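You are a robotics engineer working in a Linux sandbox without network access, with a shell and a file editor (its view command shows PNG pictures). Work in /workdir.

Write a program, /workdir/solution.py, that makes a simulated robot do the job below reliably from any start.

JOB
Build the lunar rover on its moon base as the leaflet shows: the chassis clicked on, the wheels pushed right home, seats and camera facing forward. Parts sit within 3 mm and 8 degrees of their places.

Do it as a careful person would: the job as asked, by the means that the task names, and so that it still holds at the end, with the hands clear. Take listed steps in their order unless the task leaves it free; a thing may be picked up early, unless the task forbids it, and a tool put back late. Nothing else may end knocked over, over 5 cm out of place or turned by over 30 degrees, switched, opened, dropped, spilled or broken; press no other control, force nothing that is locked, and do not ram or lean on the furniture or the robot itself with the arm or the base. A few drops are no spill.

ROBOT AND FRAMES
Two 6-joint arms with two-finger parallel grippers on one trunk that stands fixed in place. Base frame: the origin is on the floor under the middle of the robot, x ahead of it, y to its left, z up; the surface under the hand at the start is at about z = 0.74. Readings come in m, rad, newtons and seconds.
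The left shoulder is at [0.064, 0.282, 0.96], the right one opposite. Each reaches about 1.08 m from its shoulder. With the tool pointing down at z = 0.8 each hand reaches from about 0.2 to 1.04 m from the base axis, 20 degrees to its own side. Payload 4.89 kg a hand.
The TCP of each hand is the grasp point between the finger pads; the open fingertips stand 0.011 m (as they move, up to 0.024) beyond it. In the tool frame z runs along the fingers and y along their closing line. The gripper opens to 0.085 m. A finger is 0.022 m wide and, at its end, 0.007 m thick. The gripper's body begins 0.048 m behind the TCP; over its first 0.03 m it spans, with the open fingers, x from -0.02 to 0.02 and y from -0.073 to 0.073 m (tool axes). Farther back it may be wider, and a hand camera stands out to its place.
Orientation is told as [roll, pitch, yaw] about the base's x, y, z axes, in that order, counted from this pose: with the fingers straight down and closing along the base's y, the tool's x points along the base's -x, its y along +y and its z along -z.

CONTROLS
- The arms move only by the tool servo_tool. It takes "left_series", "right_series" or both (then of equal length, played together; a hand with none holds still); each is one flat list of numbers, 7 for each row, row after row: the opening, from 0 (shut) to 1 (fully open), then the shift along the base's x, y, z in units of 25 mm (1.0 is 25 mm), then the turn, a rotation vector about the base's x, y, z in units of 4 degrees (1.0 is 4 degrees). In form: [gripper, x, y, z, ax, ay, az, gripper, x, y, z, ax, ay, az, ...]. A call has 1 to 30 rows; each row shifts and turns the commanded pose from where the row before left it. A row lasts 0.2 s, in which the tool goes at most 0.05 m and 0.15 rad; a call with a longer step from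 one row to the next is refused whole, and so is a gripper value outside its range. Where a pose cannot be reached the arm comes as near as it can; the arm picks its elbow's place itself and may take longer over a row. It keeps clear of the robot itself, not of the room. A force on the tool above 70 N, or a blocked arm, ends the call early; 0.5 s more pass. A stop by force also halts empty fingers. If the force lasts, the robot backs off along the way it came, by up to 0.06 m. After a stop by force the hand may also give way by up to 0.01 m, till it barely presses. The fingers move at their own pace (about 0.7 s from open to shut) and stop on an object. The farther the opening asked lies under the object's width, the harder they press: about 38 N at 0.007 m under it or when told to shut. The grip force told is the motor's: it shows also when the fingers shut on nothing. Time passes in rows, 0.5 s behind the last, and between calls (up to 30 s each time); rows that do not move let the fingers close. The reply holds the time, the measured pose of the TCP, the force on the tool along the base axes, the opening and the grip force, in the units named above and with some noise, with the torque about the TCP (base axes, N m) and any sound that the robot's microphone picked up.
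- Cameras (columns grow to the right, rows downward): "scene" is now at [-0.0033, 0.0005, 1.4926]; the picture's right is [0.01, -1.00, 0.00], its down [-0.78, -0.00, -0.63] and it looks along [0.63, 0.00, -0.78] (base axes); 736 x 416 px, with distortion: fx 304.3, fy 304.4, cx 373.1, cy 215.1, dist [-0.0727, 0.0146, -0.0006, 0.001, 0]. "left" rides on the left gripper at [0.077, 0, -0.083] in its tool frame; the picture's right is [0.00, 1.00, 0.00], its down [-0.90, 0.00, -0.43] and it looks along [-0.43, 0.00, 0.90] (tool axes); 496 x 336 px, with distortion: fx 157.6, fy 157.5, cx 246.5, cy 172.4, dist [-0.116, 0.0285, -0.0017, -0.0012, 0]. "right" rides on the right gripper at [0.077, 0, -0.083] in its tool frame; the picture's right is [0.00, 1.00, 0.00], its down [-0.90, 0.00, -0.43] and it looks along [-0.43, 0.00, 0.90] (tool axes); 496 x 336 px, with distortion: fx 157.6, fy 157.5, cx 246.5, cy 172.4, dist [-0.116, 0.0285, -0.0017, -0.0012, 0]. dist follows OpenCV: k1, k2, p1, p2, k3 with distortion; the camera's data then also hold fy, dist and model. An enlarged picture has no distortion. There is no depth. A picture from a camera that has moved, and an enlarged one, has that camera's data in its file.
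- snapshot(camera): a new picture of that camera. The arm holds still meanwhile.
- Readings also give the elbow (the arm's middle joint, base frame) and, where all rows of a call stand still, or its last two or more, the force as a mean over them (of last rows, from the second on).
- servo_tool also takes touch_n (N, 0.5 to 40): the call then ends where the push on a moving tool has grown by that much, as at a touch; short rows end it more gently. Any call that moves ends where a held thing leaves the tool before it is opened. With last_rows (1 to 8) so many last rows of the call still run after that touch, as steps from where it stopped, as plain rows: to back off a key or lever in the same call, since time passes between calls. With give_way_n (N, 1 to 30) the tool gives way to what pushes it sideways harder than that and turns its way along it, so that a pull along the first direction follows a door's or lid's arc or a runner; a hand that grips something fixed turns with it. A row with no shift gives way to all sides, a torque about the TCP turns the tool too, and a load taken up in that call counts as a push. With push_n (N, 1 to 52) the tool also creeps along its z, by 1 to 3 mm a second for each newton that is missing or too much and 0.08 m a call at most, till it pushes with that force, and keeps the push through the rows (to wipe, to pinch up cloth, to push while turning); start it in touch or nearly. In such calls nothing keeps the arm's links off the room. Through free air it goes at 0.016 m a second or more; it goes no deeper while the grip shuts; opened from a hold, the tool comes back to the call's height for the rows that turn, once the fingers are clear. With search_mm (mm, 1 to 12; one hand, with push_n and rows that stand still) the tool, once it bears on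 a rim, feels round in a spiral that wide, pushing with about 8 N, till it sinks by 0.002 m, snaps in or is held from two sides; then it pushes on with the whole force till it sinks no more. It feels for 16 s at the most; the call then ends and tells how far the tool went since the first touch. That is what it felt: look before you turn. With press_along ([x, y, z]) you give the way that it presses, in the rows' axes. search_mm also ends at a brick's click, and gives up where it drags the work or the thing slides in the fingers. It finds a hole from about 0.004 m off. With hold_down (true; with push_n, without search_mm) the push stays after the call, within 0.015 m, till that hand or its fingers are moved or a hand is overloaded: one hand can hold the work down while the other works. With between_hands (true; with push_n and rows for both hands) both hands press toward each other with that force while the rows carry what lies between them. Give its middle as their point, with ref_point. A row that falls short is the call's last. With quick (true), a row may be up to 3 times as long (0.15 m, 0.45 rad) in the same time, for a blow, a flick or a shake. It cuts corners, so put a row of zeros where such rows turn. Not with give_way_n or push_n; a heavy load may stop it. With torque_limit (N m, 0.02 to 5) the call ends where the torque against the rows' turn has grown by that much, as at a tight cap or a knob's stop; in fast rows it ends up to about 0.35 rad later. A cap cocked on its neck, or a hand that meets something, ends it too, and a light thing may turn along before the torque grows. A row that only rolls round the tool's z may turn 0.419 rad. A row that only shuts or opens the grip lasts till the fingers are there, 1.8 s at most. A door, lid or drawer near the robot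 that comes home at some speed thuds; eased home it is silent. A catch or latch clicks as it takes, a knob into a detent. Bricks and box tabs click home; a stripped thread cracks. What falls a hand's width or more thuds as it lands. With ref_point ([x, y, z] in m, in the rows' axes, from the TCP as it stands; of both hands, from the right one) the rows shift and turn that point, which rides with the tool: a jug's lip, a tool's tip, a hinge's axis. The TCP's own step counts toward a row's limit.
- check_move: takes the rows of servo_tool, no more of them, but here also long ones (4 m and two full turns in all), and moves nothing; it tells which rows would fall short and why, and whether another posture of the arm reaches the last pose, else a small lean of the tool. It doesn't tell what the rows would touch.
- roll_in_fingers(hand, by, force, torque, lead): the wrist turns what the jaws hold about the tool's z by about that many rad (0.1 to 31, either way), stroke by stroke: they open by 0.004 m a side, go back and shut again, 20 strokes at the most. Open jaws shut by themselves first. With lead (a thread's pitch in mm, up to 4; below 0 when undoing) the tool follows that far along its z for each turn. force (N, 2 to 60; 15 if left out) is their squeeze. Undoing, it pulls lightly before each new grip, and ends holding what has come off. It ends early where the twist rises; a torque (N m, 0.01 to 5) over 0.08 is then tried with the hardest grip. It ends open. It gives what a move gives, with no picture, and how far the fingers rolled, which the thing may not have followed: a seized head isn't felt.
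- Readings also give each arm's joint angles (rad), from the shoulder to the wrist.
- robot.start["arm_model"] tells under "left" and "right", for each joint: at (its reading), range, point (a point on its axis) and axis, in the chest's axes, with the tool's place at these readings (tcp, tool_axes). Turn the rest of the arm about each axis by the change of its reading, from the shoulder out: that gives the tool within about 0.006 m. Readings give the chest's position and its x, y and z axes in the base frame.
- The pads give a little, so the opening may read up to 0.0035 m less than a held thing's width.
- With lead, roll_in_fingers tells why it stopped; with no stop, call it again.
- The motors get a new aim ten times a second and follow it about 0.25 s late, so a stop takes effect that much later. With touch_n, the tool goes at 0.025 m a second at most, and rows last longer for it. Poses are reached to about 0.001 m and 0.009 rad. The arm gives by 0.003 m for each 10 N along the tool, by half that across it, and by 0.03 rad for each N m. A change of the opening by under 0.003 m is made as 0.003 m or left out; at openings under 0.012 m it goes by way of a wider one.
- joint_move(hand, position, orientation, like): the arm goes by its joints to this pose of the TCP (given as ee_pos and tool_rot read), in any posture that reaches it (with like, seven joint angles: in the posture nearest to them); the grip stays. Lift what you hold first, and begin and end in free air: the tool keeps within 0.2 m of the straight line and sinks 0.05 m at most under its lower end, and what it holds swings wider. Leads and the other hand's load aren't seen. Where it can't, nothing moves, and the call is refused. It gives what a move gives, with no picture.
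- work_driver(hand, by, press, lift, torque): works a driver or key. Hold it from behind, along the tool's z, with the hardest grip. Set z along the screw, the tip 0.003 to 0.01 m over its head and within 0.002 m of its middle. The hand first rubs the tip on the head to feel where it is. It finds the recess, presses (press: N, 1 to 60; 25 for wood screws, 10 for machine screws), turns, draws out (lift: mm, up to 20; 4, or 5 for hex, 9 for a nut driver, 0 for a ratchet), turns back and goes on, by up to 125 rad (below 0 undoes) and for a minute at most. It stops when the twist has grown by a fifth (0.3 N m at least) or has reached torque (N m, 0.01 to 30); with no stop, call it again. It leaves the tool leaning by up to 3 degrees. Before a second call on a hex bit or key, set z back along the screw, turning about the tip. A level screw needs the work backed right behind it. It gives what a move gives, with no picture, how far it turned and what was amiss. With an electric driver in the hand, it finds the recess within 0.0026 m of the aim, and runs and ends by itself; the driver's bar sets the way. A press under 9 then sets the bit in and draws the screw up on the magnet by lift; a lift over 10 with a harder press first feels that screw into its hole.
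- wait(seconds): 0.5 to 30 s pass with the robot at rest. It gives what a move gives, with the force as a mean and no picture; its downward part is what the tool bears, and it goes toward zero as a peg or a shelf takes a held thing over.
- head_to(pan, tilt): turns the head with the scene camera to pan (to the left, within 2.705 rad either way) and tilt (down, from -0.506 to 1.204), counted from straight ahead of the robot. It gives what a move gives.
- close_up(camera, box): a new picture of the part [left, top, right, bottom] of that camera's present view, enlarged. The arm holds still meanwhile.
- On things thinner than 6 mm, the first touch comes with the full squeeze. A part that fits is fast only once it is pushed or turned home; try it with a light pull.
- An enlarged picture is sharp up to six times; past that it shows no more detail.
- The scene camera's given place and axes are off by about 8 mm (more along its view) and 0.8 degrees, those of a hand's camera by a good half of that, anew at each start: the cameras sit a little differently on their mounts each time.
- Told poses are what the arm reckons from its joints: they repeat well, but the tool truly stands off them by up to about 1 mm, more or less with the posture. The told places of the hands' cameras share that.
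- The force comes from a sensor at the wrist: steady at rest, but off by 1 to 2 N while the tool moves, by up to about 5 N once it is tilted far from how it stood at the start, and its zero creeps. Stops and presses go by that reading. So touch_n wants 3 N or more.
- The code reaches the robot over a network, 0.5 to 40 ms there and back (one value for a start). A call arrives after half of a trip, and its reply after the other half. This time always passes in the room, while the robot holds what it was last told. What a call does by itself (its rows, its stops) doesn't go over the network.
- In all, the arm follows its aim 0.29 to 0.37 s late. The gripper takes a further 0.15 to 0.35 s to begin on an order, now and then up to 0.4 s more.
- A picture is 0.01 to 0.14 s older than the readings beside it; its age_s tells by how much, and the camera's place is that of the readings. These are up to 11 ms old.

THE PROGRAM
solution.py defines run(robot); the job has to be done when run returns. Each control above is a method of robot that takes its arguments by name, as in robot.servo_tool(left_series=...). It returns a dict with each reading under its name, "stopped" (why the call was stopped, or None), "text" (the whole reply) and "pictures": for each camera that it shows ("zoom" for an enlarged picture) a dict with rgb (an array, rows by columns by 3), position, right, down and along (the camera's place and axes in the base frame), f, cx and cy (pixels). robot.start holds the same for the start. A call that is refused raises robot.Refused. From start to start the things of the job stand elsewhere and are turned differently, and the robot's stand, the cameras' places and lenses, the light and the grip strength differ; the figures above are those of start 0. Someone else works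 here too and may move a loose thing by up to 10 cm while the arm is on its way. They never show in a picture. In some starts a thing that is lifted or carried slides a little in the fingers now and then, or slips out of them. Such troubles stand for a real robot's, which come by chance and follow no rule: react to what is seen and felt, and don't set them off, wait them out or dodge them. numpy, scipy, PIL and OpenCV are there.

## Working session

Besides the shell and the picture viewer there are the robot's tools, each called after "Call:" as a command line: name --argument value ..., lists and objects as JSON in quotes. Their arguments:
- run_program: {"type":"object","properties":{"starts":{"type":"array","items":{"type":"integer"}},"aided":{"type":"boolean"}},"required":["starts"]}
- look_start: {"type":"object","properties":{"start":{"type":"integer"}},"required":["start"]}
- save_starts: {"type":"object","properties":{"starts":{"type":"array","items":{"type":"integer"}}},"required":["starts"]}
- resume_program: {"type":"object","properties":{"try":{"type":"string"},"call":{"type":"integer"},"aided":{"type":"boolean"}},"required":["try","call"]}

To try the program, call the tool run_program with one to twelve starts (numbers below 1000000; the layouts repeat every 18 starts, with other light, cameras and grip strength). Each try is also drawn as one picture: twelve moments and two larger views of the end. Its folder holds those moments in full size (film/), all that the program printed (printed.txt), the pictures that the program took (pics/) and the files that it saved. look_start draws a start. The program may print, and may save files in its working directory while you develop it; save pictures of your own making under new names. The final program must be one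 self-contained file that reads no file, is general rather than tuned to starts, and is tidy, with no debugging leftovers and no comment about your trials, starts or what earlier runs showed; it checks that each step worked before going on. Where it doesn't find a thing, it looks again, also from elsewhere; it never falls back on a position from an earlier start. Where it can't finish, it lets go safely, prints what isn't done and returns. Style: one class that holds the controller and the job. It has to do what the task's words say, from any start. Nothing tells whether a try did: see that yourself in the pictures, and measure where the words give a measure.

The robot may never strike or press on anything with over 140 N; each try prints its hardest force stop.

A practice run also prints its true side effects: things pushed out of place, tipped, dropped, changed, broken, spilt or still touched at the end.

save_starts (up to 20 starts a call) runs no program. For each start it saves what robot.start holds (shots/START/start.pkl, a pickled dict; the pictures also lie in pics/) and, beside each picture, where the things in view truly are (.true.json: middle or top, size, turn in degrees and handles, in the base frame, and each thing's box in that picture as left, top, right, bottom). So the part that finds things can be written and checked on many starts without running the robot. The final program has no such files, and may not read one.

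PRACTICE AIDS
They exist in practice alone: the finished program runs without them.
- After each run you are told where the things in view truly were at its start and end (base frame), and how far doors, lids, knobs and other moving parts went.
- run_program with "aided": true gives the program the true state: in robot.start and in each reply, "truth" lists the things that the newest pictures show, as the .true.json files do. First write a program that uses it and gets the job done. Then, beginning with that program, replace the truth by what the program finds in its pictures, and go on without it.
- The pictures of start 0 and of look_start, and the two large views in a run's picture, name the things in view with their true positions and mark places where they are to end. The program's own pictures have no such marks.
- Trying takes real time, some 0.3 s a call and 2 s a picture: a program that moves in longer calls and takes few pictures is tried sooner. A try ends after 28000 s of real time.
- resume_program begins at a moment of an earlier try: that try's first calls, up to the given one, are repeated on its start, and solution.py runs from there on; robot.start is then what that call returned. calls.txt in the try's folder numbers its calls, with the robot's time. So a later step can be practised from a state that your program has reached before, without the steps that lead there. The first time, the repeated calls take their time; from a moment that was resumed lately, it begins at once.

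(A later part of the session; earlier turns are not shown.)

```bash
cd /workdir/dev; cat job.py debug.py build.py
```

```text
from see import *

# ---------------------------------------------------------------- the controller and the job


PARKED = {side: pose(DOWN, (0.4, 0.52 * side, 1.15)) for side in SIDES}
HAND_DOUBT = np.array([0.003, 0.003, 0.006, 0.008, 0.008, 0.008])
SCENE_DOUBT = np.array([0.005, 0.005, 0.012, 0.01, 0.01, 0.01])
NEARBY = 0.035 * np.array([(x, y, 0) for x in range(-3, 4) for y in range(-3, 4) if x * x + y * y < 12])


class Setback(Exception):
    """A step didn't work; a new look and a new try may mend it."""


class Impasse(Exception):
    """The job can't be finished."""


class RoverBuilder:
    MOST_SETBACKS = 14

    def __init__(self, robot):
        self.robot, self.now = robot, robot.start
        self.hands = {side: self.new_hand(name, side) for name, side in (("left", 1), ("right", -1))}
        self.scene_mount = np.eye(4)
        self.mat = self.base = self.leaflet = self.table = None
        self.parts = [Record(kind=step.kind, model=MODELS[step.kind], at=None, last=None, views=[], step=None,
                             laid=0) for step in STEPS]
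        self.mistaken = []
        self.calibrated = self.clicked = False

    def new_hand(self, name, side):
        hand = Record(name=name, side=side, opening=OPEN, mount=np.eye(4), lens=self.now["pictures"][name], load=None)
        hand.aim = self.tool(hand)
        hand.eye = inv(hand.aim) @ as_view(hand.lens).told
        return hand

    # ------------------------------------------------------------ what is known

    def built(self):
        return [part for part in self.parts if part.step]

    def loose(self):
        return [part for part in self.parts if part.at is not None and not part.step]

    def missing(self, kind):
        return [part for part in self.parts if part.at is None and part.kind == kind]

    def open_steps(self):
        return [step for step in STEPS if not any(part.step is step for part in self.parts)]

    def things(self, but=None):
        """All that is known to stand on the table."""
        held = [hand.load for hand in self.hands.values()]
        return [thing for thing in (self.mat, self.base, self.leaflet, *self.parts)
                if thing and thing.at is not None and not any(thing is other for other in (but, *held))]

    def room(self, but=None):
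        return surroundings(self.things(but))

    def move_rover(self, change):
        for thing in (self.base, *self.built()):
            thing.at = change @ thing.at

    def lose(self, part):
        part.last = part.last if part.at is None else centre(part)
        part.at, part.views, part.step = None, [], None

    # ------------------------------------------------------------ moving

    def tool(self, hand):
        rot = Rotation.from_euler("xyz", self.now[hand.name + "_tool_rot"]).as_matrix() @ DOWN
        return pose(rot, self.now[hand.name + "_ee_pos"])

    def holds(self, hand):
        return self.now[hand.name + "_finger_force"] > 6 and self.now[hand.name + "_width"] > hand.opening - 1.5 * MM

    def play(self, hand, poses, **options):
        """Leads the tool through these poses, one to a row; tells why it stopped early, if it did."""
        for first in range(0, len(poses), 30):
            chunk = np.r_[[hand.aim], poses[first:first + 30]]
            self.now = self.robot.servo_tool(**{hand.name + "_series": rows(chunk, hand.opening)}, **options)
            sounds = self.now["text"].partition("heard:")[2]
            self.clicked = "snap" in sounds or self.clicked and "pop" not in sounds
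            tool = self.tool(hand)
            ahead, turned = differences(tool, chunk[-1])
            hand.aim = pose(turn(np.clip(turned, -0.005, 0.005)) @ tool[:3, :3],
                            tool[:3, 3] + np.clip(ahead, -0.6 * MM, 0.6 * MM))
            if hand.load and not self.holds(hand):
                part, hand.load = hand.load, None
                part.at = tool @ hand.held
                self.lose(part)
                raise Setback(f"the {part.kind} slipped out of the fingers")
            if self.now["stopped"]:
                return self.now["stopped"]
        return None

    def move(self, hand, *stations):
        """Goes through the stations in free air and comes to rest at the last."""
        for way in (stations, stations[-1:], stations[-1:]):
            if stop := self.play(hand, np.r_[route(hand.side, [hand.aim, *way]), [way[-1]]]):
                raise Setback(stop)
            missing, turned = (np.abs(d).max() for d in differences(self.tool(hand), way[-1]))
            if missing < 0.8 * MM and turned < 0.008:
                return
        if missing > 3 * MM or turned > 0.03:
            raise Setback(f"the {hand.name} arm falls short of its aim")

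    def feel(self, hand, goal, stride, newtons=5):
        """Goes straight toward the goal; tells whether it met something."""
        return bool(self.play(hand, route(hand.side, [hand.aim, goal], stride), touch_n=newtons))

    def grip(self, hand, opening):
        if opening != hand.opening:
            hand.opening = opening
            self.play(hand, [hand.aim])

    def travel(self, hand, goal):
        """Goes to a pose over the things on the table, with the other hand out of the way."""
        other = self.hands[-hand.side]
        if not np.allclose(goal, PARKED[hand.side]):
            self.park(other)
        solids = gripper(hand.opening)
        if hand.load:
            points = carry(hand.held, hand.load.model.points) / MM
            solids.append(box(*zip(points.min(0), points.max(0))))
        self.move(hand, *(passage(self.room(), hand.side, solids, hand.aim, goal) if self.base else [goal]))

    def park(self, hand):
        if np.linalg.norm((hand.aim - PARKED[hand.side])[:3, 3]) > 0.01:
            self.travel(hand, PARKED[hand.side])

    def back_off(self, hand):
        """Opens a little from what is between the fingers, and draws back along them."""
        if hand.load:
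            hand.load.at, hand.load.views, hand.load = self.tool(hand) @ hand.held, [], None
        if self.holds(hand):
            self.grip(hand, hand.opening + SQUEEZE + RELEASE_SPARE)
        self.move(hand, hand.aim @ shift(0, 0, -0.045))

    # ------------------------------------------------------------ looking

    def snap(self, hand, point, half_size):
        """An enlarged view of the hand's camera round the point."""
        tool = self.tool(hand)
        direction = carry(inv(tool @ hand.eye @ hand.mount), point[None])[0]
        frame_box = zoom_box(hand.lens, direction, half_size / np.linalg.norm(direction))
        view = as_view(self.robot.close_up(camera=hand.name, box=frame_box)["pictures"]["zoom"], hand.mount)
        view.hand = [(Record(hulls=[planes(s) for s in fingers(hand.opening)], solids=[]), tool)]
        return view

    def screen(self, views, things):
        """Tells the views that the fingers and these things may hide something."""
        for view in views:
            view.screens = view.hand + [(t.model, t.at) for t in things
                                        if t.kind != "mat" and shows(view, carry(t.at, t.model.rough.points)).any()]
        return views

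    def look(self, hand, point, bearing, dip, distance, half_size):
        """Brings the hand's camera to look at the point, and takes a view."""
        goal = viewpoint(self.room(), hand, point, bearing, dip, distance)
        if goal is None:
            raise Setback(f"the {hand.name} hand can't get a view of {point.round(2)}")
        self.travel(hand, goal)
        return self.snap(hand, point, half_size)

    def hand_near(self, point):
        return self.hands[1 if point[1] > 0 else -1]

    def scene(self, pan=0.0):
        """A sharp view of the table from the head, with the arms out of the way."""
        for hand in self.hands.values():
            self.park(hand)
        self.now = self.robot.head_to(pan=pan, tilt=0.92)
        lens = self.robot.start["pictures"]["scene"]
        middle, scale = np.array([lens["cx"], lens["cy"]] * 2), lens["f"] / 300
        boxes = [middle + scale * np.array([u - 66, v - 37, u + 66, v + 37])
                 for v in (-62, -2, 58) for u in (-165, -55, 55, 165)]
        tiles = [self.robot.close_up(camera="scene", box=[round(c) for c in b])["pictures"]["zoom"] for b in boxes]
        view = as_view(mosaic(tiles), self.scene_mount)
        view.hand = []
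        return view

    def find_stage(self, view):
        """Finds the mat, the table round it, the leaflet and the base in a view of the scene; tells whether it did."""
        seen = level(view, np.array([0.6, 0, TABLE]), MODELS["mat"].grain)
        pixels = np.argwhere(cues(seen)[8 + CHANNELS.index("mat")].T > 0.6)
        if len(pixels) < 100:
            return False
        middle = hit_plane(seen, np.median(pixels, 0), TABLE + MAT)
        mat, _ = find_flat("mat", postures([EZ], 3)[60:], view, [middle], 0.2, TABLE)
        self.table = carry(mat, np.array([(x, y, -MAT) for x in (-0.56, 0.56) for y in (-table_edge(view, mat), 0.33)]))
        places = [*spots(MODELS["base"], view, TABLE + MAT, self.table)[:3], centre(self.base) if self.base else middle]
        base, score = find_flat("base", postures([EZ], 6, 180), view, places, 0.05, TABLE + MAT)
        if score < 0.45:
            return False
        behind = carry(mat, np.array([(x, 0.27, 0.125) for x in (-0.2, 0, 0.2)]))
        leaflet, score = find_flat("leaflet", LEAFLET_TURNS, view, behind, 0.15, TABLE)
        self.mat = Record(kind="mat", model=MODELS["mat"], at=mat)
        self.leaflet = Record(kind="leaflet", model=MODELS["leaflet"], at=leaflet) if score > 0.5 else None
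        self.base = self.base or Record(kind="base", model=MODELS["base"], at=base)
        base = base @ pose(turn(np.pi * EZ * (base[:3, 0] @ self.base.at[:3, 0] < 0)))
        way, turned = apart("base", base, self.base.at)
        if way > 4 * MM or turned > 2:
            self.move_rover(base @ inv(self.base.at))
        return True

    def calibrate_hand(self, hand):
        """Finds how the hand's camera sits on its mount, and with it the base's exact place and way round."""
        model, point = self.base.model, centre(self.base)
        views = [self.look(hand, point, bearing * hand.side, dip, distance, 0.175)
                 for bearing, dip, distance in ((-70, 72, 0.3), (0, 55, 0.27), (70, 72, 0.3), (0, 85, 0.23))]
        at, _ = find_flat("base", postures([EZ], 4, 180), views[-1], [point], 0.04, TABLE + MAT)
        posts = self.snap(hand, carry(at, model.middle[None])[0], 0.045)
        mount, (at,) = calibrate(self.screen(views, []), [(model, at, LEVEL)], [3 * MM, 1.5 * MM, 0], HAND_DOUBT)
        if support(model, at, views, 0)[0] < 0.5:
            raise Setback(f"the {hand.name} camera doesn't show the base clearly")
        posts.camera = posts.told @ mount
        ways_round = at @ pose(postures([EZ], 180))
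        hand.mount, self.base.at = mount, ways_round[support(model, ways_round, [posts], 0).argmax()]

    def calibrate_scene(self, view):
        """Makes the head's camera agree with the hands' about the base."""
        model, at = self.base.model, self.base.at
        seen, _ = find_flat("base", at[None, :3, :3], view, [centre(self.base)], 0.05, TABLE + MAT, np.ones(6))
        view.camera = at @ inv(seen) @ view.camera
        self.scene_mount, _ = calibrate([view], [(model, at, np.zeros(6))], [MM, 0], SCENE_DOUBT)

    def survey(self):
        """Looks the table over from the head: forgets the loose parts that have left their places, and finds them."""
        for pan in (0.0, 0.3, -0.3):
            view = self.scene(pan)
            if self.find_stage(view):
                break
        else:
            raise Setback("the base isn't in sight")
        if not self.calibrated:
            for hand in self.hands.values():
                self.calibrate_hand(hand)
            self.calibrate_scene(view)
            self.calibrated = self.find_stage(view)
        for part in self.loose():
            self.screen([view], self.things(but=part))
            at = fit(part.model, part.at, [view], [part.model.grain, 0.6 * MM], LEVEL)[0]
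            if apart(part.kind, at, part.at)[0] > 5 * MM or merit(part.model, at, [view], 0.5 * MM)[0] < 0.45:
                self.lose(part)
        self.spot(view)

    def spot(self, view):
        """Looks in a view for the parts whose places aren't known, taking the clearest ones first."""
        room, tried, found = self.room(), [], []
        kinds = list(dict.fromkeys(step.kind for step in STEPS))

        def within(pairs, kind, point, distance):
            return any(k in (kind, None) and np.linalg.norm((p - point)[:2]) < distance for k, p in pairs)

        for wanted, bar, extra in ((["chassis"], 0.6, 1), (["wheel", "dish"], 0.7, 1), (kinds, 0.76, 1),
                                   (kinds, 0.66, 3), (kinds, 0.58, 6), (kinds, 0.4, None)):
            self.screen([view], self.things())
            for part in [part for part in self.parts if part.at is None and part.kind in wanted]:
                points = spots(part.model, view, TABLE + MAT, self.table)
                if extra is None and part.last is not None:
                    points = np.r_[points[:12], part.last + NEARBY]
                for point in points[:extra and extra + len(self.missing(part.kind))]:
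                    floor = ground(room, point)
                    point = hit_plane(view, project(view, point)[0], floor + part.model.middle[2])
                    if shows(view, point) and not within(tried, part.kind, point, 0.5 * part.model.size):
                        tried.append((part.kind, point))
                        found.append(locate(room, part.kind, [view], point, max(part.model.size, 0.02), [floor]))
            for sighting in sorted(found, key=lambda sighting: -sighting.merit):
                point, missing = centre(sighting), self.missing(sighting.kind)
                taken = self.mistaken + [(None, centre(part)) for part in self.loose()]
                if sighting.merit > bar and missing and not within(taken, sighting.kind, point, 0.022):
                    missing[0].at = sighting.at

    def examine(self, part):
        """Finds a loose part's exact pose from two or more sides; tells whether it is where it was thought to be."""
        point, room, views = centre(part), self.room(but=part), []
        hand, on_base = self.hand_near(point), over(self.base, point)
        floors = ground(room, point) + MM * np.array([0, 16, 32, 48, 64] if on_base else [-2])
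        for bearing, dip in ((-45, 57), (45, 57), (0, 40), (110, 55), (-110, 55)):
            views.append(self.look(hand, point, bearing * hand.side, dip, 0.22, max(0.06, 2.2 * part.model.size)))
            if len(views) > 1:
                self.screen(views, self.things(but=part))
                found = locate(room, part.kind, views, point, 0.03 if on_base else 0.02, floors, [part.at])
                if found.merit < 0.3 or found.lead > 0.07:
< truncated lines 288-349 >
...t.model, at, views, 0.5 * MM)[0] > 0.4

    def review(self):
        """Looks the rover over, and counts as loose again what isn't in its place."""
        point = carry(self.base.at, 0.06 * EZ[None])[0]
        hand = self.hand_near(point)
        views = [self.look(hand, point, bearing, dip, 0.25, 0.12) for bearing, dip in ((-70, 55), (0, 85), (70, 55))]
        self.sight_rover(self.screen(views, []), point)
        for step in STEPS[:0:-1]:
            for part in self.built():
                if part.step is step and not any(p.step.on == step.name for p in self.built()):
                    part.step = step if self.in_place(part, views) else None

    # ------------------------------------------------------------ handling

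    def take(self, part, way):
        """Grips a part gently, as planned, and lifts it."""
        hand, model = self.hands[way.side], part.model
        self.grip(hand, way.width + PICK_SPARE)
        self.travel(hand, way.pick @ shift(0, 0, -0.05))
        views = self.screen([*part.views, self.snap(hand, centre(part), max(0.05, 2.4 * model.size))], self.things(part))
        at = fit(model, part.at, views, [MM, 0.5 * MM])[0]
        part.views = []
        if apart(part.kind, at, part.at)[0] > 3 * MM or support(model, at, views[-1:], 0.5 * MM)[0] < 0.35:
            raise Setback(f"the {part.kind} isn't where it was")
        pick, part.at = at @ inv(part.at) @ way.pick, at
        if self.feel(hand, pick @ shift(0, 0, -0.045), 4 * MM) or self.feel(hand, pick, 3 * MM):
            raise Setback(f"the fingers met something on the way to the {part.kind}")
        self.move(hand, pick)
        self.grip(hand, way.width - SQUEEZE)
        if not self.holds(hand) or self.now[hand.name + "_width"] > way.width + 2 * MM:
            raise Setback(f"the fingers didn't close on the {part.kind}")
        hand.load, hand.held = part, shift((inv(self.tool(hand)) @ pick)[:3, 3] * [1, 0, 1]) @ way.held
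        self.mistaken.clear()
        for step in STEPS:
            distance, turned = apart(part.kind, part.at, self.base.at @ step.home)
            if step.kind == part.kind and distance < step.depth + 4 * MM and turned < 20:
                self.draw_off(hand, step)
        if self.feel(hand, shift(0, 0, 0.015) @ hand.aim, 5 * MM, 10):
            self.back_off(hand)
            raise Setback(f"the {part.kind} is caught")

    def draw_off(self, hand, step):
        """Draws the held part back till it is clear of its peg or axle."""
        way = self.base.at[:3, :3] @ step.way
        out = (self.base.at @ step.home - self.tool(hand) @ hand.held)[:3, 3] @ way
        if out < step.depth + 4 * MM:
            self.feel(hand, shift(way * (out - step.depth - 5 * MM)) @ hand.aim, 3 * MM, 10)

    def put_down(self, hand, goal=None):
        """Lowers the held part onto the mat, to the goal pose or else just as it is held, and lets go."""
        if goal is None:
            at = self.tool(hand) @ hand.held
            goal = resting(hand.load.model, at[None, :3, :3], free_spot(self.room(), at[:3, 3]))[0]
        tool = goal @ inv(hand.held)
        self.travel(hand, shift(0, 0, 0.025) @ tool)
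        self.feel(hand, shift(0, 0, -0.01) @ tool, 2 * MM, 4)
        self.back_off(hand)

    def push_on(self, hand, step, home):
        """Brings the held part to its peg or axle and pushes it home (a pose in the base's frame)."""
        def way():
            return self.base.at[:3, :3] @ step.way

        def aim(short):
            return shift(-short * way()) @ self.base.at @ home @ inv(hand.held)

        def short():
            return (aim(0) - self.tool(hand))[:3, 3] @ way()

        self.travel(hand, shift(0, 0, 0.03) @ aim(step.depth + 4 * MM))
        self.sight_load(hand)
        self.move(hand, shift(0, 0, 0.025) @ aim(step.depth + 4 * MM))
        for _ in range(3):
            if self.feel(hand, aim(step.depth + 4 * MM), 4 * MM):
                raise Setback(f"the {step.name} met something on its way to the rover")
            self.sight_load(hand)
            self.move(hand, aim(step.depth + 3 * MM))
            touched = self.feel(hand, aim(-5 * MM), 1.5 * MM, 4.5)
            if touched and short() > 2.5 * MM:
                self.play(hand, [hand.aim] * 3, push_n=8, search_mm=3, press_along=way().tolist())
            if touched and abs(short()) < 2.5 * MM:
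                return
            self.draw_off(hand, step)
        raise Setback(f"the {step.name} doesn't go home")

    def click(self, hand):
        """Presses the chassis down with shut fingers till it clicks onto the base."""
        top, spots_x = (0.052, (-0.008, 0.03)) if len(self.built()) <= 5 else (0.082, (-0.026,))
        self.grip(hand, 0.0)
        for x, newtons in itertools.product(spots_x, (30, 45)):
            tools = self.base.at @ pose(postures([EZ], 180) @ DOWN, (x, 0, top + fingertip(0)))
            tool = tools[np.abs(roll(hand.side, tools)).argmin()]
            self.travel(hand, shift(0, 0, 0.02) @ tool)
            if self.feel(hand, shift(0, 0, -0.035) @ tool, 3 * MM):
                self.play(hand, [hand.aim] * 8, push_n=newtons)
            self.move(hand, shift(0, 0, 0.045) @ tool)
            if self.clicked:
                return
        raise Setback("the chassis doesn't click")

    # ------------------------------------------------------------ the job

    def build(self, step):
        """Puts a step's part on the rover, or first lays it down so that it can be taken in a way that fits there."""
        part, home = self.find(step), self.base.at @ step.home
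        distance, turned = apart(part.kind, part.at, home)
        if distance < 1.5 * MM and turned < 4:
            part.at, part.views, part.step = home, [], step
            return
        for other in self.loose():
            gap = np.linalg.norm(centre(other) - centre(part)) - 1.6 * (other.model.size + part.model.size)
            if not other.views and gap < 0.03 and not self.examine(other):
                self.survey()
                return
        room = self.room(but=part)
        run_up = self.base.at[:3, :3] @ step.way * -(step.depth + 5 * MM)
        ways = transfers(room, part.kind, part.at, equals(part.kind, home), run_up)
        if not ways or ways[0].cost > 6 and not part.laid:
            if part.laid < 5 and (detours := layings(room, part.kind, part.at)):
                self.take(part, detours[0])
                self.put_down(self.hands[detours[0].side], detours[0].goal)
                part.laid += 1
                return
        if not ways:
            raise Impasse(f"the {part.kind} can't be gripped where it lies")
        hand = self.hands[ways[0].side]
        goal = inv(self.base.at) @ ways[0].goal
        self.take(part, ways[0])
        self.push_on(hand, step, goal)
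        self.back_off(hand)
        part.at, part.step = self.base.at @ step.home, step
        try:
            views = self.screen([self.snap(hand, centre(part), max(0.06, 2.4 * part.model.size))], [])
            self.sight_rover(views, centre(part))
            if not self.in_place(part, views):
                raise Setback(f"the {step.name} isn't in its place")
        except Setback:
            part.step = None
            raise

    def let_go(self):
        """Puts down what is held, and draws the hands back from what they are near."""
        for hand in self.hands.values():
            if hand.load:
                self.feel(hand, shift(0, 0, 0.02) @ hand.aim, 5 * MM, 10)
                self.put_down(hand)
            elif self.base and clearance(self.room(), gripper(hand.opening), hand.aim[None])[0] < 0.012:
                self.back_off(hand)

    def work(self):
        """Goes through the leaflet's steps, and after a setback looks everything over before it goes on."""
        self.let_go()
        self.survey()
        if self.built():
            self.review()
        while True:
            if self.built() and not self.clicked:
                self.click(self.hand_near(centre(self.base)))
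            if steps := self.open_steps():
                self.build(steps[0])
            else:
                self.review()
                if not self.open_steps():
                    return

    def run(self):
        for _ in range(self.MOST_SETBACKS):
            try:
                self.work()
                break
            except (Setback, self.robot.Refused) as trouble:
                print("Setback:", trouble)
            except Impasse as trouble:
                print("Giving up:", trouble)
                break
        for wind_up in (self.let_go, self.let_go, *(functools.partial(self.park, hand) for hand in self.hands.values())):
            with contextlib.suppress(Setback, self.robot.Refused):
                wind_up()
        undone = [step.name for step in self.open_steps()] + ["the chassis' click"] * (not self.clicked)
        print("Not done: " + ", ".join(undone) if undone else "The rover is built.")


def run(robot):
    RoverBuilder(robot).run()
from job import *
import pickle, time, traceback, resource
np.set_printoptions(precision=2, suppress=True, linewidth=200)
_LOG = open('log.txt', 'w'); _T0 = time.time(); _VIEWS = []; _ME = []
def log(*a): print(f'{time.time()-_T0:4.0f} #{_CALLS[0]:3d}', *a, file=_LOG, flush=True)
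_CALLS = [0]; _TRUTH = [None]
class _Robot:
    def __init__(s, r): s.r = r; s.start = r.start; s.Refused = r.Refused
    def __getattr__(s, n):
        def f(**k):
            out = getattr(s.r, n)(**k); _CALLS[0] += 1
            if out.get('truth'): _TRUTH[0] = out['truth']
            extra = [l for l in out['text'].split('\n') if n == 'servo_tool' and l and not l.startswith(('t:', 'left_', 'right_', 'chest', 'head', 'left joints', 'right joints', 'truth'))]
            if extra and not (len(extra) == 1 and 'changed by as much' in extra[0]): log('   >', str(extra)[:330])
            return out
        return f
def _wrap(owner, name, after):
    fn = getattr(owner, name) if owner else globals()[name]
    def w(*a, **k):
        t = time.time(); r = fn(*a, **k); after(r, time.time() - t, *a, **k); return r
    setattr(owner, name, w) if owner else globals().__setitem__(name, w)
_KIND = dict(block='battery')
_MID = dict(seat=[0,0,19.5],console=[4,0,15],camera=[-6.5,0,19],chest=[0,0,10],battery=[0,0,15],roof=[0,0,7],mast=[0,0,36],dish=[0,0,15.5],wheel=[0,0,0],chassis=[0,0,12],base=[0,0,24])
def _err(kind, at):
    c = carry(at, np.array([_MID[kind]]) * MM)[0]
    ts = [t for t in _TRUTH[0] or [] if _KIND.get(t['name'].split()[-1], t['name'].split()[-1]) == kind]
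    return f"err {np.round(min([(c - t['centre']) * 1e3 for t in ts], key=np.linalg.norm), 1)}" if ts else ''
def _name(model): return next((k for k in MODELS if MODELS[k] is model), 'rover')
B = RoverBuilder
_wrap(None, 'locate', lambda r, dt, room, kind, views, *a: len(views) > 1 and log(f' locate {kind} n{len(views)} m{r.merit:.2f} lead{r.lead:.2f} T{angle(r.at[:3,2],EZ):.0f}', centre(r) * 1e3, _err(kind, r.at), f'{dt:.1f}s'))
_wrap(None, 'find_flat', lambda r, dt, kind, *a: log(f' flat {kind} {r[1]:.2f}', r[0][:3, 3] * 1e3))
_wrap(None, 'transfers', lambda r, dt, room, kind, *a: log(f' plan {kind}', f"side{r[0].side} ax{r[0].axis} c{r[0].cost:.1f} tilt {angle(r[0].pick[:3,2],-EZ):.0f}/{angle((r[0].goal@inv(r[0].held))[:3,2],-EZ):.0f}" if r else 'NONE', f'{dt:.1f}s'))
_SUP = []
_wrap(None, 'support', lambda r, dt, m, p, *a: _SUP.append((float(r.max()), np.reshape(p, (-1, 4, 4))[r.argmax()])) or _SUP.__delitem__(slice(0, -4)))
def _inh(r, dt, model, held, view, tool):
    if r is None: return log(' in_fingers NONE', _SUP[-1][0])
    c = lambda P: carry(P, model.middle[None])[0] * 1e3
    log(f' held d{np.round(c(r)-c(held),1)} r{np.round(np.degrees(differences(held,r)[1]),1)} sup {_SUP[-1][0]:.2f}/{_SUP[-2][0]:.2f} free d{np.round(c(_SUP[-2][1])-c(held),1)} r{np.round(np.degrees(differences(held,_SUP[-2][1])[1]),1)}', _err(_name(model), tool @ r))
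_wrap(None, 'in_fingers', _inh)
_wrap(B, 'sight_rover', lambda r, dt, s, v, p: log(f' rover d{np.round((carry(_SUP[-1][1],p[None])[0]-p)*1e3,1)[:2]} yaw{np.degrees(_SUP[-1][1][1,0]):.2f} sup {_SUP[-1][0]:.2f}', _err('base', s.base.at)))
_wrap(B, 'in_place', lambda r, dt, s, part, v: log(f" in_place {part.kind} {r} d{np.round(carry(inv(s.base.at),(_SUP[-1][1]@shift(0,0,0))[None,:3,3])[0]*1e3-carry(inv(s.base.at),part.at[None,:3,3])[0]*1e3,1)} r{apart(part.kind,_SUP[-1][1],part.at)[1]:.1f} sup {_SUP[-1][0]:.2f}"))
_wrap(B, 'calibrate_hand', lambda r, dt, s, h: log('calib', h.name, h.mount[:3, 3] * 1e3, _err('base', s.base.at)))
_wrap(B, 'spot', lambda r, dt, s, v: log('spot', f'{dt:.0f}s', ' '.join(f"{p.kind}{'' if p.at is None else np.round(centre(p)[:2]*1e3).astype(int)}" for p in s.parts if not p.step), 'mem', resource.getrusage(0).ru_maxrss // 1000))
_wrap(B, 'take', lambda r, dt, s, part, way: log(f" took {part.kind} w{s.now[s.hands[way.side].name+'_width']*1e3:.1f} f{s.now[s.hands[way.side].name+'_finger_force']}"))
def _play(r, dt, s, hand, poses, **o):
    if o and (r or 'push_n' in o):
        rel = (inv(s.base.at) @ s.tool(hand) @ (hand.held if hand.load else shift(0, 0, fingertip(hand.opening))))[:3, 3] * 1e3 - [0, 0, 40]
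        log('  contact', {k: v for k, v in o.items() if k != 'press_along'}, np.round(rel, 1), 'F', np.round(s.base.at[:3, :3].T @ s.now[hand.name + '_ft_force'], 1))
_wrap(B, 'play', _play)
_b = B.build
def _build(s, step): log('STEP', step.name); return _b(s, step)
B.build = _build
_w = B.work
def _work(s):
    try: return _w(s)
    except Exception as e: log('SETBACK', repr(e), 'sup', _SUP and _SUP[-1][0], [f.name for f in traceback.extract_tb(e.__traceback__) if not f.name.startswith(('_', 'w'))]); raise
B.work = _work
_wrap(B, 'snap', lambda v, dt, s, hand, *a: _VIEWS.append(dict(call=_CALLS[0], rgb=v.rgb, f=v.f, centre=v.centre, told=v.told, camera=v.camera, tool=s.tool(hand), opening=hand.opening, side=hand.side,
      held=hand.held if hand.load else None, load=hand.load and hand.load.kind, truth=_TRUTH[0], things=[(t.kind, t.at, bool(getattr(t, 'step', 0))) for t in s.things()])))
def run(robot):
    me = RoverBuilder(_Robot(robot))
    try: me.run()
    finally:
        log('END', [s.name for s in me.open_steps()], 't', me.now['t']); pickle.dump(_VIEWS, open('views.pkl', 'wb'))
import sys,re
out=[]
for n in('core','find','models','plan','see','job'):
    s=open(f'/workdir/dev/{n}.py').read()
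    s=re.sub(r'^from (core|find|models|plan|see) import \*\n','',s,flags=re.M).replace('from scipy import sparse\n','')
    out.append(s.strip('\n'))
s='\n\n\n'.join(out).replace('from scipy.spatial import KDTree','from scipy import sparse\nfrom scipy.spatial import KDTree')+'\n'
s=re.sub(r'\n{4,}','\n\n\n',s)
for extra in sys.argv[1:]: s+='\n\n'+re.sub(r'^from job import \*\n','',open(f'/workdir/dev/{extra}.py').read(),flags=re.M)
open('/workdir/solution.py','w').write(s); compile(s,'s','exec'); print(len(s.split('\n')),'lines')
```

```bash
cd /workdir/dev; sed -n 232,305p job.py
```

```text
        for pan in (0.0, 0.3, -0.3):
            view = self.scene(pan)
            if self.find_stage(view):
                break
        else:
            raise Setback("the base isn't in sight")
        if not self.calibrated:
            for hand in self.hands.values():
                self.calibrate_hand(hand)
            self.calibrate_scene(view)
            self.calibrated = self.find_stage(view)
        for part in self.loose():
            self.screen([view], self.things(but=part))
            at = fit(part.model, part.at, [view], [part.model.grain, 0.6 * MM], LEVEL)[0]
            if apart(part.kind, at, part.at)[0] > 5 * MM or merit(part.model, at, [view], 0.5 * MM)[0] < 0.45:
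                self.lose(part)
        self.spot(view)

    def spot(self, view):
        """Looks in a view for the parts whose places aren't known, taking the clearest ones first."""
        room, tried, found = self.room(), [], []
        kinds = list(dict.fromkeys(step.kind for step in STEPS))

        def within(pairs, kind, point, distance):
            return any(k in (kind, None) and np.linalg.norm((p - point)[:2]) < distance for k, p in pairs)

        for wanted, bar, extra in ((["chassis"], 0.6, 1), (["wheel", "dish"], 0.7, 1), (kinds, 0.76, 1),
                                   (kinds, 0.66, 3), (kinds, 0.58, 6), (kinds, 0.4, None)):
            self.screen([view], self.things())
            for part in [part for part in self.parts if part.at is None and part.kind in wanted]:
                points = spots(part.model, view, TABLE + MAT, self.table)
                if extra is None and part.last is not None:
                    points = np.r_[points[:12], part.last + NEARBY]
                for point in points[:extra and extra + len(self.missing(part.kind))]:
                    floor = ground(room, point)
                    point = hit_plane(view, project(view, point)[0], floor + part.model.middle[2])
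                    if shows(view, point) and not within(tried, part.kind, point, 0.5 * part.model.size):
                        tried.append((part.kind, point))
                        found.append(locate(room, part.kind, [view], point, max(part.model.size, 0.02), [floor]))
            for sighting in sorted(found, key=lambda sighting: -sighting.merit):
                point, missing = centre(sighting), self.missing(sighting.kind)
                taken = self.mistaken + [(None, centre(part)) for part in self.loose()]
                if sighting.merit > bar and missing and not within(taken, sighting.kind, point, 0.022):
                    missing[0].at = sighting.at

    def examine(self, part):
        """Finds a loose part's exact pose from two or more sides; tells whether it is where it was thought to be."""
        point, room, views = centre(part), self.room(but=part), []
        hand, on_base = self.hand_near(point), over(self.base, point)
        floors = ground(room, point) + MM * np.array([0, 16, 32, 48, 64] if on_base else [-2])
        for bearing, dip in ((-45, 57), (45, 57), (0, 40), (110, 55), (-110, 55)):
            views.append(self.look(hand, point, bearing * hand.side, dip, 0.22, max(0.06, 2.2 * part.model.size)))
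            if len(views) > 1:
                self.screen(views, self.things(but=part))
                found = locate(room, part.kind, views, point, 0.03 if on_base else 0.02, floors, [part.at])
                if found.merit < 0.3 or found.lead > 0.07:
                    break
        for view in views:
            view.levels.clear()
        if found.merit < 0.45:
            self.mistaken.append((part.kind, point))
            self.lose(part)
            return False
        part.at, part.views = found.at, views
        return True

    def searches(self, kind):
        """Looks for a part in ever more thorough ways, pausing after each."""
        yield
        for _ in range(3):
            self.survey()
            yield
        for part in self.loose():
            if not part.views:
```

```bash
cd /workdir/dev; cat core.py
```

```text
import contextlib
import functools
import itertools
from types import SimpleNamespace as Record

import cv2
import numpy as np
from scipy.spatial import KDTree
from scipy.spatial.transform import Rotation

MM = 0.001
TABLE, MAT = 0.74, 0.008
EX, EY, EZ = np.eye(3)
SIDES = (-1, 1)


# ---------------------------------------------------------------- poses

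def unit(v):
    return v / (np.linalg.norm(v, axis=-1, keepdims=True) + 1e-12)


def turn(vector):
    return Rotation.from_rotvec(vector).as_matrix()


def pose(rot=np.eye(3), at=(0, 0, 0)):
    rot, at = np.asarray(rot, float), np.asarray(at, float)
    out = np.zeros(np.broadcast_shapes(rot.shape[:-2], at.shape[:-1]) + (4, 4))
    out[..., :3, :3], out[..., :3, 3], out[..., 3, 3] = rot, at, 1
    return out


def shift(*at):
    return pose(at=at if len(at) == 3 else at[0])


def inv(p):
    return np.linalg.inv(p)


def carry(p, points):
    """The points, given in the frame of the pose(s) p, in the outer frame."""
    return points @ np.swapaxes(p[..., :3, :3], -1, -2) + p[..., None, :3, 3]


def angle(a, b):
    return np.degrees(np.arccos(np.clip(np.sum(unit(a) * unit(b), -1), -1, 1)))


# ---------------------------------------------------------------- shapes (given in mm)

def box(x, y, z, paint="", bevel=0.0, sharp=True):
    """A block; a single figure reaches to both sides. Only a sharp solid's edges are looked for."""
    span = np.array([(-s, s) if np.isscalar(s) else sorted(s) for s in (x, y, z)]) * MM
    return Record(form="box", span=span, paint=paint, bevel=bevel * MM, sharp=sharp)


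def drum(axis, centre, span, radius, paint="", sharp=True):
    """A cylinder or cone along an axis; centre holds its other two coordinates."""
    foot = np.insert(np.array(centre, float), axis, 0) * MM
    return Record(form="drum", axis=axis, foot=foot, span=np.array(span) * MM,
                  radius=np.resize(radius, 2) * MM, paint=paint, sharp=sharp)


def border(polygon, normal):
    """The printed lines round a polygon on a face with this normal."""
    return [(a, b, normal) for a, b in zip(polygon, np.roll(polygon, -1, 0))]


def frame(x, y, z, normal):
    return border([(-x, -y, z), (x, -y, z), (x, y, z), (-x, y, z)], normal)


def cell(x, y, half_x, half_y, z):
    """The middles of the four borders of a printed cell."""
    return ([((x + side * half_x, y - 1, z), (x + side * half_x, y + 1, z), EZ) for side in SIDES]
            + [((x - 1, y + side * half_y, z), (x + 1, y + side * half_y, z), EZ) for side in SIDES])


def circle(z, radius):
    t = np.linspace(0, 2 * np.pi, round(2 * radius), endpoint=False)
    radius /= np.cos(t[1] / 2)
    return border(np.c_[radius * np.cos(t), radius * np.sin(t), np.full_like(t, z)], EZ if z > 0 else -EZ)


def steps(a, b, gap):
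    """The middles of the equal pieces, about gap long, of the way from a to b."""
    count = max(1, round(np.linalg.norm(np.subtract(b, a)) / gap))
    return a + np.multiply.outer((np.arange(count) + 0.5) / count, np.subtract(b, a))


def ring(solid, count):
    """Radial and tangent directions round a drum."""
    u, v = np.roll(np.eye(3), -solid.axis - 1, 0)[:2]
    t = (np.arange(count)[:, None] + 0.5) * 2 * np.pi / count
    return u * np.cos(t) + v * np.sin(t), v * np.cos(t) - u * np.sin(t)


def planes(solid):
    """Outward normals and offsets of the planes that bound a solid."""
    if solid.form == "box":
        return np.r_[-np.eye(3), np.eye(3)], np.r_[-solid.span[:, 0], solid.span[:, 1]]
    along, radial = np.eye(3)[solid.axis], ring(solid, 12)[0]
    side = unit(radial - along * np.diff(solid.radius) / np.diff(solid.span))
    rim = solid.foot + along * solid.span[0] + radial * solid.radius[0]
    return np.r_[side, [-along, along]], np.r_[np.sum(side * rim, 1), -solid.span[0], solid.span[1]]


def corners(solid):
    if solid.form == "box":
        return np.array(list(itertools.product(*solid.span)))
    along, radial = np.eye(3)[solid.axis], ring(solid, 12)[0]
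    return np.concatenate([solid.foot + along * h + radial * r for h, r in zip(solid.span, solid.radius)])


def solid_edges(solid, gap):
    """Rows of: point, tangent, the two faces' normals, rounding radius, side (for a drum's limbs)."""
    if solid.form == "box":
        inner = solid.span + [solid.bevel, -solid.bevel]
        for k, i, j in itertools.product(range(3), (0, 1), (0, 1)):
            a, b = (k + 1) % 3, (k + 2) % 3
            ends = np.zeros((2, 3))
            ends[:, k], ends[:, a], ends[:, b] = inner[k], inner[a, i], inner[b, j]
            for p in steps(*ends, gap):
                yield *p, *np.eye(3)[k], *np.eye(3)[a] * (2 * i - 1), *np.eye(3)[b] * (2 * j - 1), solid.bevel, 0
        return
    along = np.eye(3)[solid.axis]
    slope = (np.diff(solid.radius) / np.diff(solid.span))[0]
    for i in (0, 1):
        for radial, tangent in zip(*ring(solid, max(8, round(2 * np.pi * solid.radius[i] / gap)))):
            p = solid.foot + along * solid.span[i] + radial * solid.radius[i]
            yield *p, *tangent, *along * (2 * i - 1), *unit(radial - along * slope), 0, 0
    if abs(slope) < 0.3:
        for h, side in itertools.product(steps(*solid.span, gap), (-1, 1)):
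            yield *(solid.foot + along * h), *along, *np.zeros(6), np.interp(h, solid.span, solid.radius), side


def solid_skin(solid, gap):
    """Rows of: a point of the surface, its normal."""
    if solid.form == "box":
        for k, i in itertools.product(range(3), (0, 1)):
            grid = [solid.span[a, i:i + 1] if a == k else steps(*solid.span[a], gap) for a in range(3)]
            for p in itertools.product(*grid):
                yield *p, *np.eye(3)[k] * (2 * i - 1)
        return
    along = np.eye(3)[solid.axis]
    slope = (np.diff(solid.radius) / np.diff(solid.span))[0]
    rings = [(h, np.interp(h, solid.span, solid.radius), None) for h in steps(*solid.span, gap / np.hypot(1, slope))]
    rings += [(solid.span[i], r, along * (2 * i - 1)) for i in (0, 1) for r in steps(0, solid.radius[i], gap)]
    for h, r, normal in rings:
        for radial in ring(solid, max(3, round(2 * np.pi * r / gap)))[0]:
            yield *(solid.foot + along * h + radial * r), *(unit(radial - along * slope) if normal is None else normal)


def inside(hulls, points, margin=0.0):
    return np.any([(points @ n.T < d + margin).all(-1) for n, d in hulls], 0)


def shape(solids, lines=(), gap=2.0):
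    """A thing's model: its solids, and samples of its edges and its surface.

    lines are printed borders: (start, end, the face's normal).
    """
    gap *= MM
    hulls = [planes(s) for s in solids]
    edges, owner, skin, paint = [], [], [], []
    for k, solid in enumerate(solids):
        others = [h for h in hulls if h is not hulls[k]] or [(np.zeros((1, 3)), np.full(1, -1.0))]
        rows = np.array(list(solid_edges(solid, gap)))
        corner = rows[:, :3] + (rows[:, 6:9] + rows[:, 9:12]) * rows[:, 12:13]
        first, second = rows[:, 6:9] * 0.3 * MM, rows[:, 9:12] * 0.3 * MM
        a, b, both = (inside(others, corner + d) for d in (first - second, second - first, first + second))
        rows = rows[((rows[:, 13] != 0) | ~((a & b) | ((a | b) & ~both))) & solid.sharp]
        edges += list(rows)
        owner += [k] * len(rows)
        rows = np.array(list(solid_skin(solid, 2 * gap)))
        rows = rows[~inside(others, rows[:, :3] + rows[:, 3:] * 0.3 * MM)]
        skin += list(rows)
        paint += [solid.paint] * len(rows)
    for start, end, normal in lines:
        for p in steps(np.multiply(start, MM), np.multiply(end, MM), gap):
            edges.append((*p, *unit(np.subtract(end, start)), *normal, *normal, 0, 0))
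            owner.append(-1)
    edges, skin = np.array(edges), np.array(skin)
    points = np.r_[skin[:, :3], edges[edges[:, 13] == 0, :3]]
    middle = (points.min(0) + points.max(0)) / 2
    plain = (KDTree(edges[:, :3]).query(skin[:, :3])[0] > 2.5 * MM) & (np.array(paint) != "gold")
    return Record(plain=plain, solids=solids, hulls=hulls, point=edges[:, :3], tangent=edges[:, 3:6], face_a=edges[:, 6:9],
                  face_b=edges[:, 9:12], rounding=edges[:, 12], limb=edges[:, 13], owner=np.array(owner),
                  skin=skin[:, :3], skin_normal=skin[:, 3:], skin_paint=np.array(paint), points=points,
                  middle=middle, size=np.linalg.norm(points - middle, axis=1).mean(), grain=0.55 * gap)


def thing(solids, lines=(), gap=2.0, fine_lines=()):
    """A model with a rougher one for searching."""
    return Record(**vars(shape(solids, [*lines, *fine_lines], gap)), rough=shape(solids, lines, 2 * gap))


def shaded(hulls, points, eye, margin, owner=None):
    """Which points have one of the solids, grown by margin, between them and the eye."""
    hidden = np.zeros(points.shape[:-1], bool)
    for k, (normal, offset) in enumerate(hulls):
        here = points @ normal.T - (offset + margin)
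        there = eye @ normal.T - (offset + margin)
        t = here / (here - there + 1e-12)
        enter = np.where(here > 0, np.where(there > 0, 2, t), 0).max(-1)
        leave = np.where(there > 0, t, 1).min(-1)
        hidden = hidden | (enter < leave) & (True if owner is None else owner != k)
    return hidden


def outline(model, eye):
    """The edge samples as seen from the eye(s) (model's frame): their places, and weights (0: unseen)."""
    eye = eye[..., None, :]
    sight = unit(eye - model.point)
    a, b = np.sum(model.face_a * sight, -1), np.sum(model.face_b * sight, -1)
    middle = unit(model.face_a + model.face_b)
    side = unit(np.cross(model.tangent, sight))
    side *= np.where(model.limb != 0, model.limb, np.sign(np.sum(side * middle, -1)))[..., None]
    contour = a * b <= 0
    points = model.point + model.rounding[:, None] * np.where(contour[..., None], side, middle)
    crease = 0.5 * np.clip((np.minimum(a, b) - 0.08) / 0.15, 0, 1)
    weight = np.where(contour, 1.0, crease) * np.sqrt(1.001 - np.sum(model.tangent * sight, -1) ** 2)
    return points, weight * ~shaded(model.hulls, points, eye, -0.25 * MM, model.owner)


# ---------------------------------------------------------------- pictures

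def as_view(picture, mount=np.eye(4)):
    """An undistorted picture with its camera's pose, as told and as corrected by the mount."""
    u, _, vt = np.linalg.svd(np.array([picture[k] for k in ("right", "down", "along")], float).T)
    told = pose(u @ vt, picture["position"])
    return Record(rgb=picture["rgb"], f=picture["f"], centre=np.array([picture["cx"], picture["cy"]]),
                  told=told, camera=told @ mount, levels={}, screens=[])


def project(view, points):
    q = (points - view.camera[:3, 3]) @ view.camera[:3, :3]
    return q[..., :2] / np.maximum(q[..., 2:], 0.01) * view.f + view.centre, q


def sample(image, uv):
    flat = uv.reshape(-1, 2).astype(np.float32)
    rows = np.resize(flat, (-(-len(flat) // 1024), 1024, 2))
    out = cv2.remap(image, rows, None, cv2.INTER_LINEAR).reshape((-1,) + image.shape[2:])
    return out[:len(flat)].reshape(uv.shape[:-1] + image.shape[2:])


def level(view, point, grain):
    """The view at about this many metres to a pixel at the point, with its gradients' tensor."""
    native = project(view, point)[1][2] / view.f
    scale = 2 ** (max(0, round(2 * np.log2(max(grain / native, 0.1)))) / 2)
    if scale not in view.levels:
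        image = view.rgb.astype(np.float32)
        if scale > 1:
            image = cv2.resize(image, None, fx=1 / scale, fy=1 / scale, interpolation=cv2.INTER_AREA)
        smooth = cv2.GaussianBlur(image, (0, 0), 0.9 if scale == 1 else 0.6)
        gx, gy = (cv2.Scharr(smooth, cv2.CV_32F, dx, 1 - dx) / 32 for dx in (1, 0))
        tensor = np.dstack([(gx * gx).mean(2), (gx * gy).mean(2), (gy * gy).mean(2), smooth.mean(2)])
        view.levels[scale] = Record(image=image, tensor=tensor, f=view.f / scale,
                                    centre=(view.centre + 0.5) / scale - 0.5, stack=[])
    return Record(**vars(view.levels[scale]), camera=view.camera, screens=view.screens)


def edge_strength(tensor, normal):
    """The gradient across an edge with this normal, and how surely (0 to 1) such an edge is there."""
    nx, ny = normal[..., 0], normal[..., 1]
    across = np.maximum(tensor[..., 0] * nx * nx + 2 * tensor[..., 1] * nx * ny + tensor[..., 2] * ny * ny, 0)
    aligned = across / (tensor[..., 0] + tensor[..., 2] + 1e-3)
    floor = (0.9 + 0.018 * tensor[..., 3]) ** 2
    return np.sqrt(across), across / (across + floor) * aligned ** 4


def in_picture(view, uv):
    return ((uv > 3) & (uv < np.array(view.tensor.shape[1::-1]) - 4)).all(-1)


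def unscreened(view, points):
    """Which of the points no other known thing hides."""
    free = np.ones(points.shape[:-1], bool)
    for model, at in view.screens:
        back = inv(at)
        free &= ~shaded(model.hulls, carry(back, points), carry(back, view.camera[None, :3, 3]), 1.2 * MM)
    return free


def edge_pixels(model, poses, points, view):
    """The edge samples' pixels, their places in the camera's frame, and the edges' normals in the picture."""
    uv, q = project(view, points)
    tangent = model.tangent @ np.swapaxes(poses[:, :3, :3], 1, 2) @ view.camera[:3, :3]
    along = unit(tangent[..., :2] * q[..., 2:] - q[..., :2] * tangent[..., 2:])
    return uv, q, np.stack([-along[..., 1], along[..., 0]], -1)


def match_edges(model, poses, view, reach):
    """For the model at each pose, looks for the picture's edges within reach pixels of its own.

    Gives for each sample: the miss (pixels), how sure it is, the sample's weight, its place, and
    the miss's gradient by that place.
    """
    eye = view.camera[:3, 3]
    points, weight = outline(model, carry(inv(poses), eye[None])[:, 0])
    points = carry(poses, points)
    uv, q, normal = edge_pixels(model, poses, points, view)
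    weight = weight * in_picture(view, uv) * unscreened(view, points)
    seen = weight > 0
    offsets = np.arange(-np.ceil(reach) - 1, np.ceil(reach) + 2)
    miss, sure = np.zeros(weight.shape), np.zeros(weight.shape)
    if seen.any():
        n = normal[seen][:, None]
        slope, strength = edge_strength(sample(view.tensor, uv[seen][:, None] + offsets[:, None] * n), n)
        before, here, after = slope[:, :-2], slope[:, 1:-1], slope[:, 2:]
        peak = (here >= before) & (here > after)
        where = offsets[1:-1] + peak * 0.5 * (after - before) / np.maximum(2 * here - before - after, 1e-6)
        strength = strength[:, 1:-1] * peak
        liking = strength * np.sqrt(here / (here.max(1, keepdims=True) + 1e-6)) * np.exp(-(where / reach) ** 2)
        best = np.arange(len(here)), liking.argmax(1)
        miss[seen], sure[seen] = where[best], strength[best]
    inward = -np.sum(normal * q[..., :2], -1, keepdims=True) / q[..., 2:]
    gradient = np.concatenate([normal, inward], -1) * (view.f / q[..., 2:]) @ view.camera[:3, :3].T
    return Record(miss=miss, sure=sure, weight=weight, points=points, gradient=gradient, uv=uv)


def trust(found, reach):
    return found.weight * found.sure / (1 + (found.miss / (0.35 * reach)) ** 2) ** 2


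def fit(model, poses, views, grains, free=np.ones(6), rounds=3):
    """Draws each pose onto the edges in the views, from coarse to fine grain (m to a pixel).

    free weighs how freely it may shift along and turn about x, y and z.
    """
    poses = np.array(poses, float).reshape(-1, 4, 4)
    damping = np.diag(np.r_[1, 1, 1, [model.size ** 2] * 3] / np.maximum(free, 1e-9))
    for grain in grains:
        levels = [level(v, carry(poses, model.middle[None]).mean((0, 1)), grain) for v in views]
        for reach in np.geomspace(5, 2.5, rounds):
            pivot = carry(poses, model.middle[None])
            found = [match_edges(model, poses, v, reach) for v in levels]
            f = Record(**{k: np.concatenate([getattr(m, k) for m in found], 1) for k in vars(found[0])})
            rows = np.concatenate([f.gradient, np.cross(f.points - pivot, f.gradient)], -1)
            stiffness = 0.05 * np.mean(f.gradient ** 2) * damping
            step, miss = np.zeros((len(poses), 6, 1)), f.miss
            for spread in (2.0, 1.0, 1.0):
                weighted = np.swapaxes(rows * trust(f, reach * spread)[..., None], 1, 2)
                step = np.linalg.solve(weighted @ rows + stiffness, weighted @ miss[..., None])
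                f.miss = miss - (rows @ step)[..., 0]
            poses = shift(pivot[:, 0] + step[:, :3, 0]) @ pose(turn(step[:, 3:, 0])) @ shift(-pivot[:, 0]) @ poses
    return poses


def support(model, poses, views, grain):
    """For each pose, the share of its visible edges that the views show in their place."""
    poses = np.reshape(poses, (-1, 4, 4))
    hits = total = 0
    for view in views:
        f = match_edges(model, poses, level(view, carry(poses, model.middle[None]).mean((0, 1)), grain), 2.0)
        hits = hits + np.sum(f.weight * np.minimum(1, 1.3 * f.sure) * np.exp(-(f.miss / 1.3) ** 2), 1)
        total = total + f.weight.sum(1)
    return hits / (total + 1)


def mosaic(pictures):
    """One view from overlapping enlargements that one camera took from one place."""
    f = np.median([p["f"] for p in pictures])
    corners = np.array([(np.array([(0, 0), p["rgb"].shape[1::-1]]) - (p["cx"], p["cy"])) * f / p["f"]
                        for p in pictures])
    centre = -corners[:, 0].min(0)
    size = tuple(int(n) for n in corners[:, 1].max(0) + centre)
    total, weights = np.zeros(size[::-1] + (3,), np.float32), np.zeros(size[::-1] + (1,), np.float32)
    for p in pictures:
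        k = f / p["f"]
        warp = np.array([[k, 0, centre[0] - k * p["cx"]], [0, k, centre[1] - k * p["cy"]]])
        ramps = [np.minimum(np.arange(n), np.arange(n)[::-1]) ** 2 for n in p["rgb"].shape[:2]]
        weight = cv2.warpAffine(np.outer(*ramps).astype(np.float32), warp, size)[..., None]
        total += cv2.warpAffine(p["rgb"], warp, size, flags=cv2.INTER_CUBIC, borderMode=cv2.BORDER_REPLICATE) * weight
        weights += weight
    rgb = np.round(total / np.maximum(weights, 1e-6)).astype(np.uint8)
    return dict(pictures[0], rgb=rgb, f=f, cx=centre[0], cy=centre[1])


def calibrate(views, things, grains, doubt):
    """Finds how the views' camera sits on its mount, together with the things' poses.

    things holds (model, pose, free); doubt is the mount's expected error (3 shifts, 3 turns).
    The views are corrected in place; gives the mount and the poses.
    """
    mount, poses = inv(views[0].told) @ views[0].camera, [at for _, at, _ in things]
    for grain, reach in itertools.product(grains, (5, 3.5, 2.5)):
        count = 6 + 6 * len(things)
        stiff, pull = np.zeros((count, count)), np.zeros(count)
        for view, (k, (model, _, free)) in itertools.product(views, enumerate(things)):
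            f = match_edges(model, poses[k][None], level(view, poses[k][:3, 3], grain), reach)
            gradient, points, axes = f.gradient[0], f.points[0], view.camera[:3, :3]
            rows = np.zeros((len(points), count))
            rows[:, :6] = -np.c_[gradient @ axes, np.cross(points - view.camera[:3, 3], gradient) @ axes]
            rows[:, 6 * k + 6:6 * k + 12] = np.c_[gradient, np.cross(points - poses[k][:3, 3], gradient)] * free
            weighted = rows.T * trust(f, 1.5 * reach)[0] / 4
            stiff, pull = stiff + weighted @ rows, pull + weighted @ f.miss[0]
        prior = 1 / np.square(doubt)
        pull[:6] -= prior * np.r_[mount[:3, 3], Rotation.from_matrix(mount[:3, :3]).as_rotvec()]
        step = np.linalg.solve(stiff + np.diag(np.r_[prior, np.full(count - 6, 1e3)]), pull).reshape(-1, 6)
        mount = mount @ pose(turn(step[0, 3:]), step[0, :3])
        poses = [pose(turn(s[3:]) @ at[:3, :3], at[:3, 3] + s[:3]) for s, at in zip(step[1:], poses)]
        for view in views:
            view.camera = view.told @ mount
    return mount, poses
```

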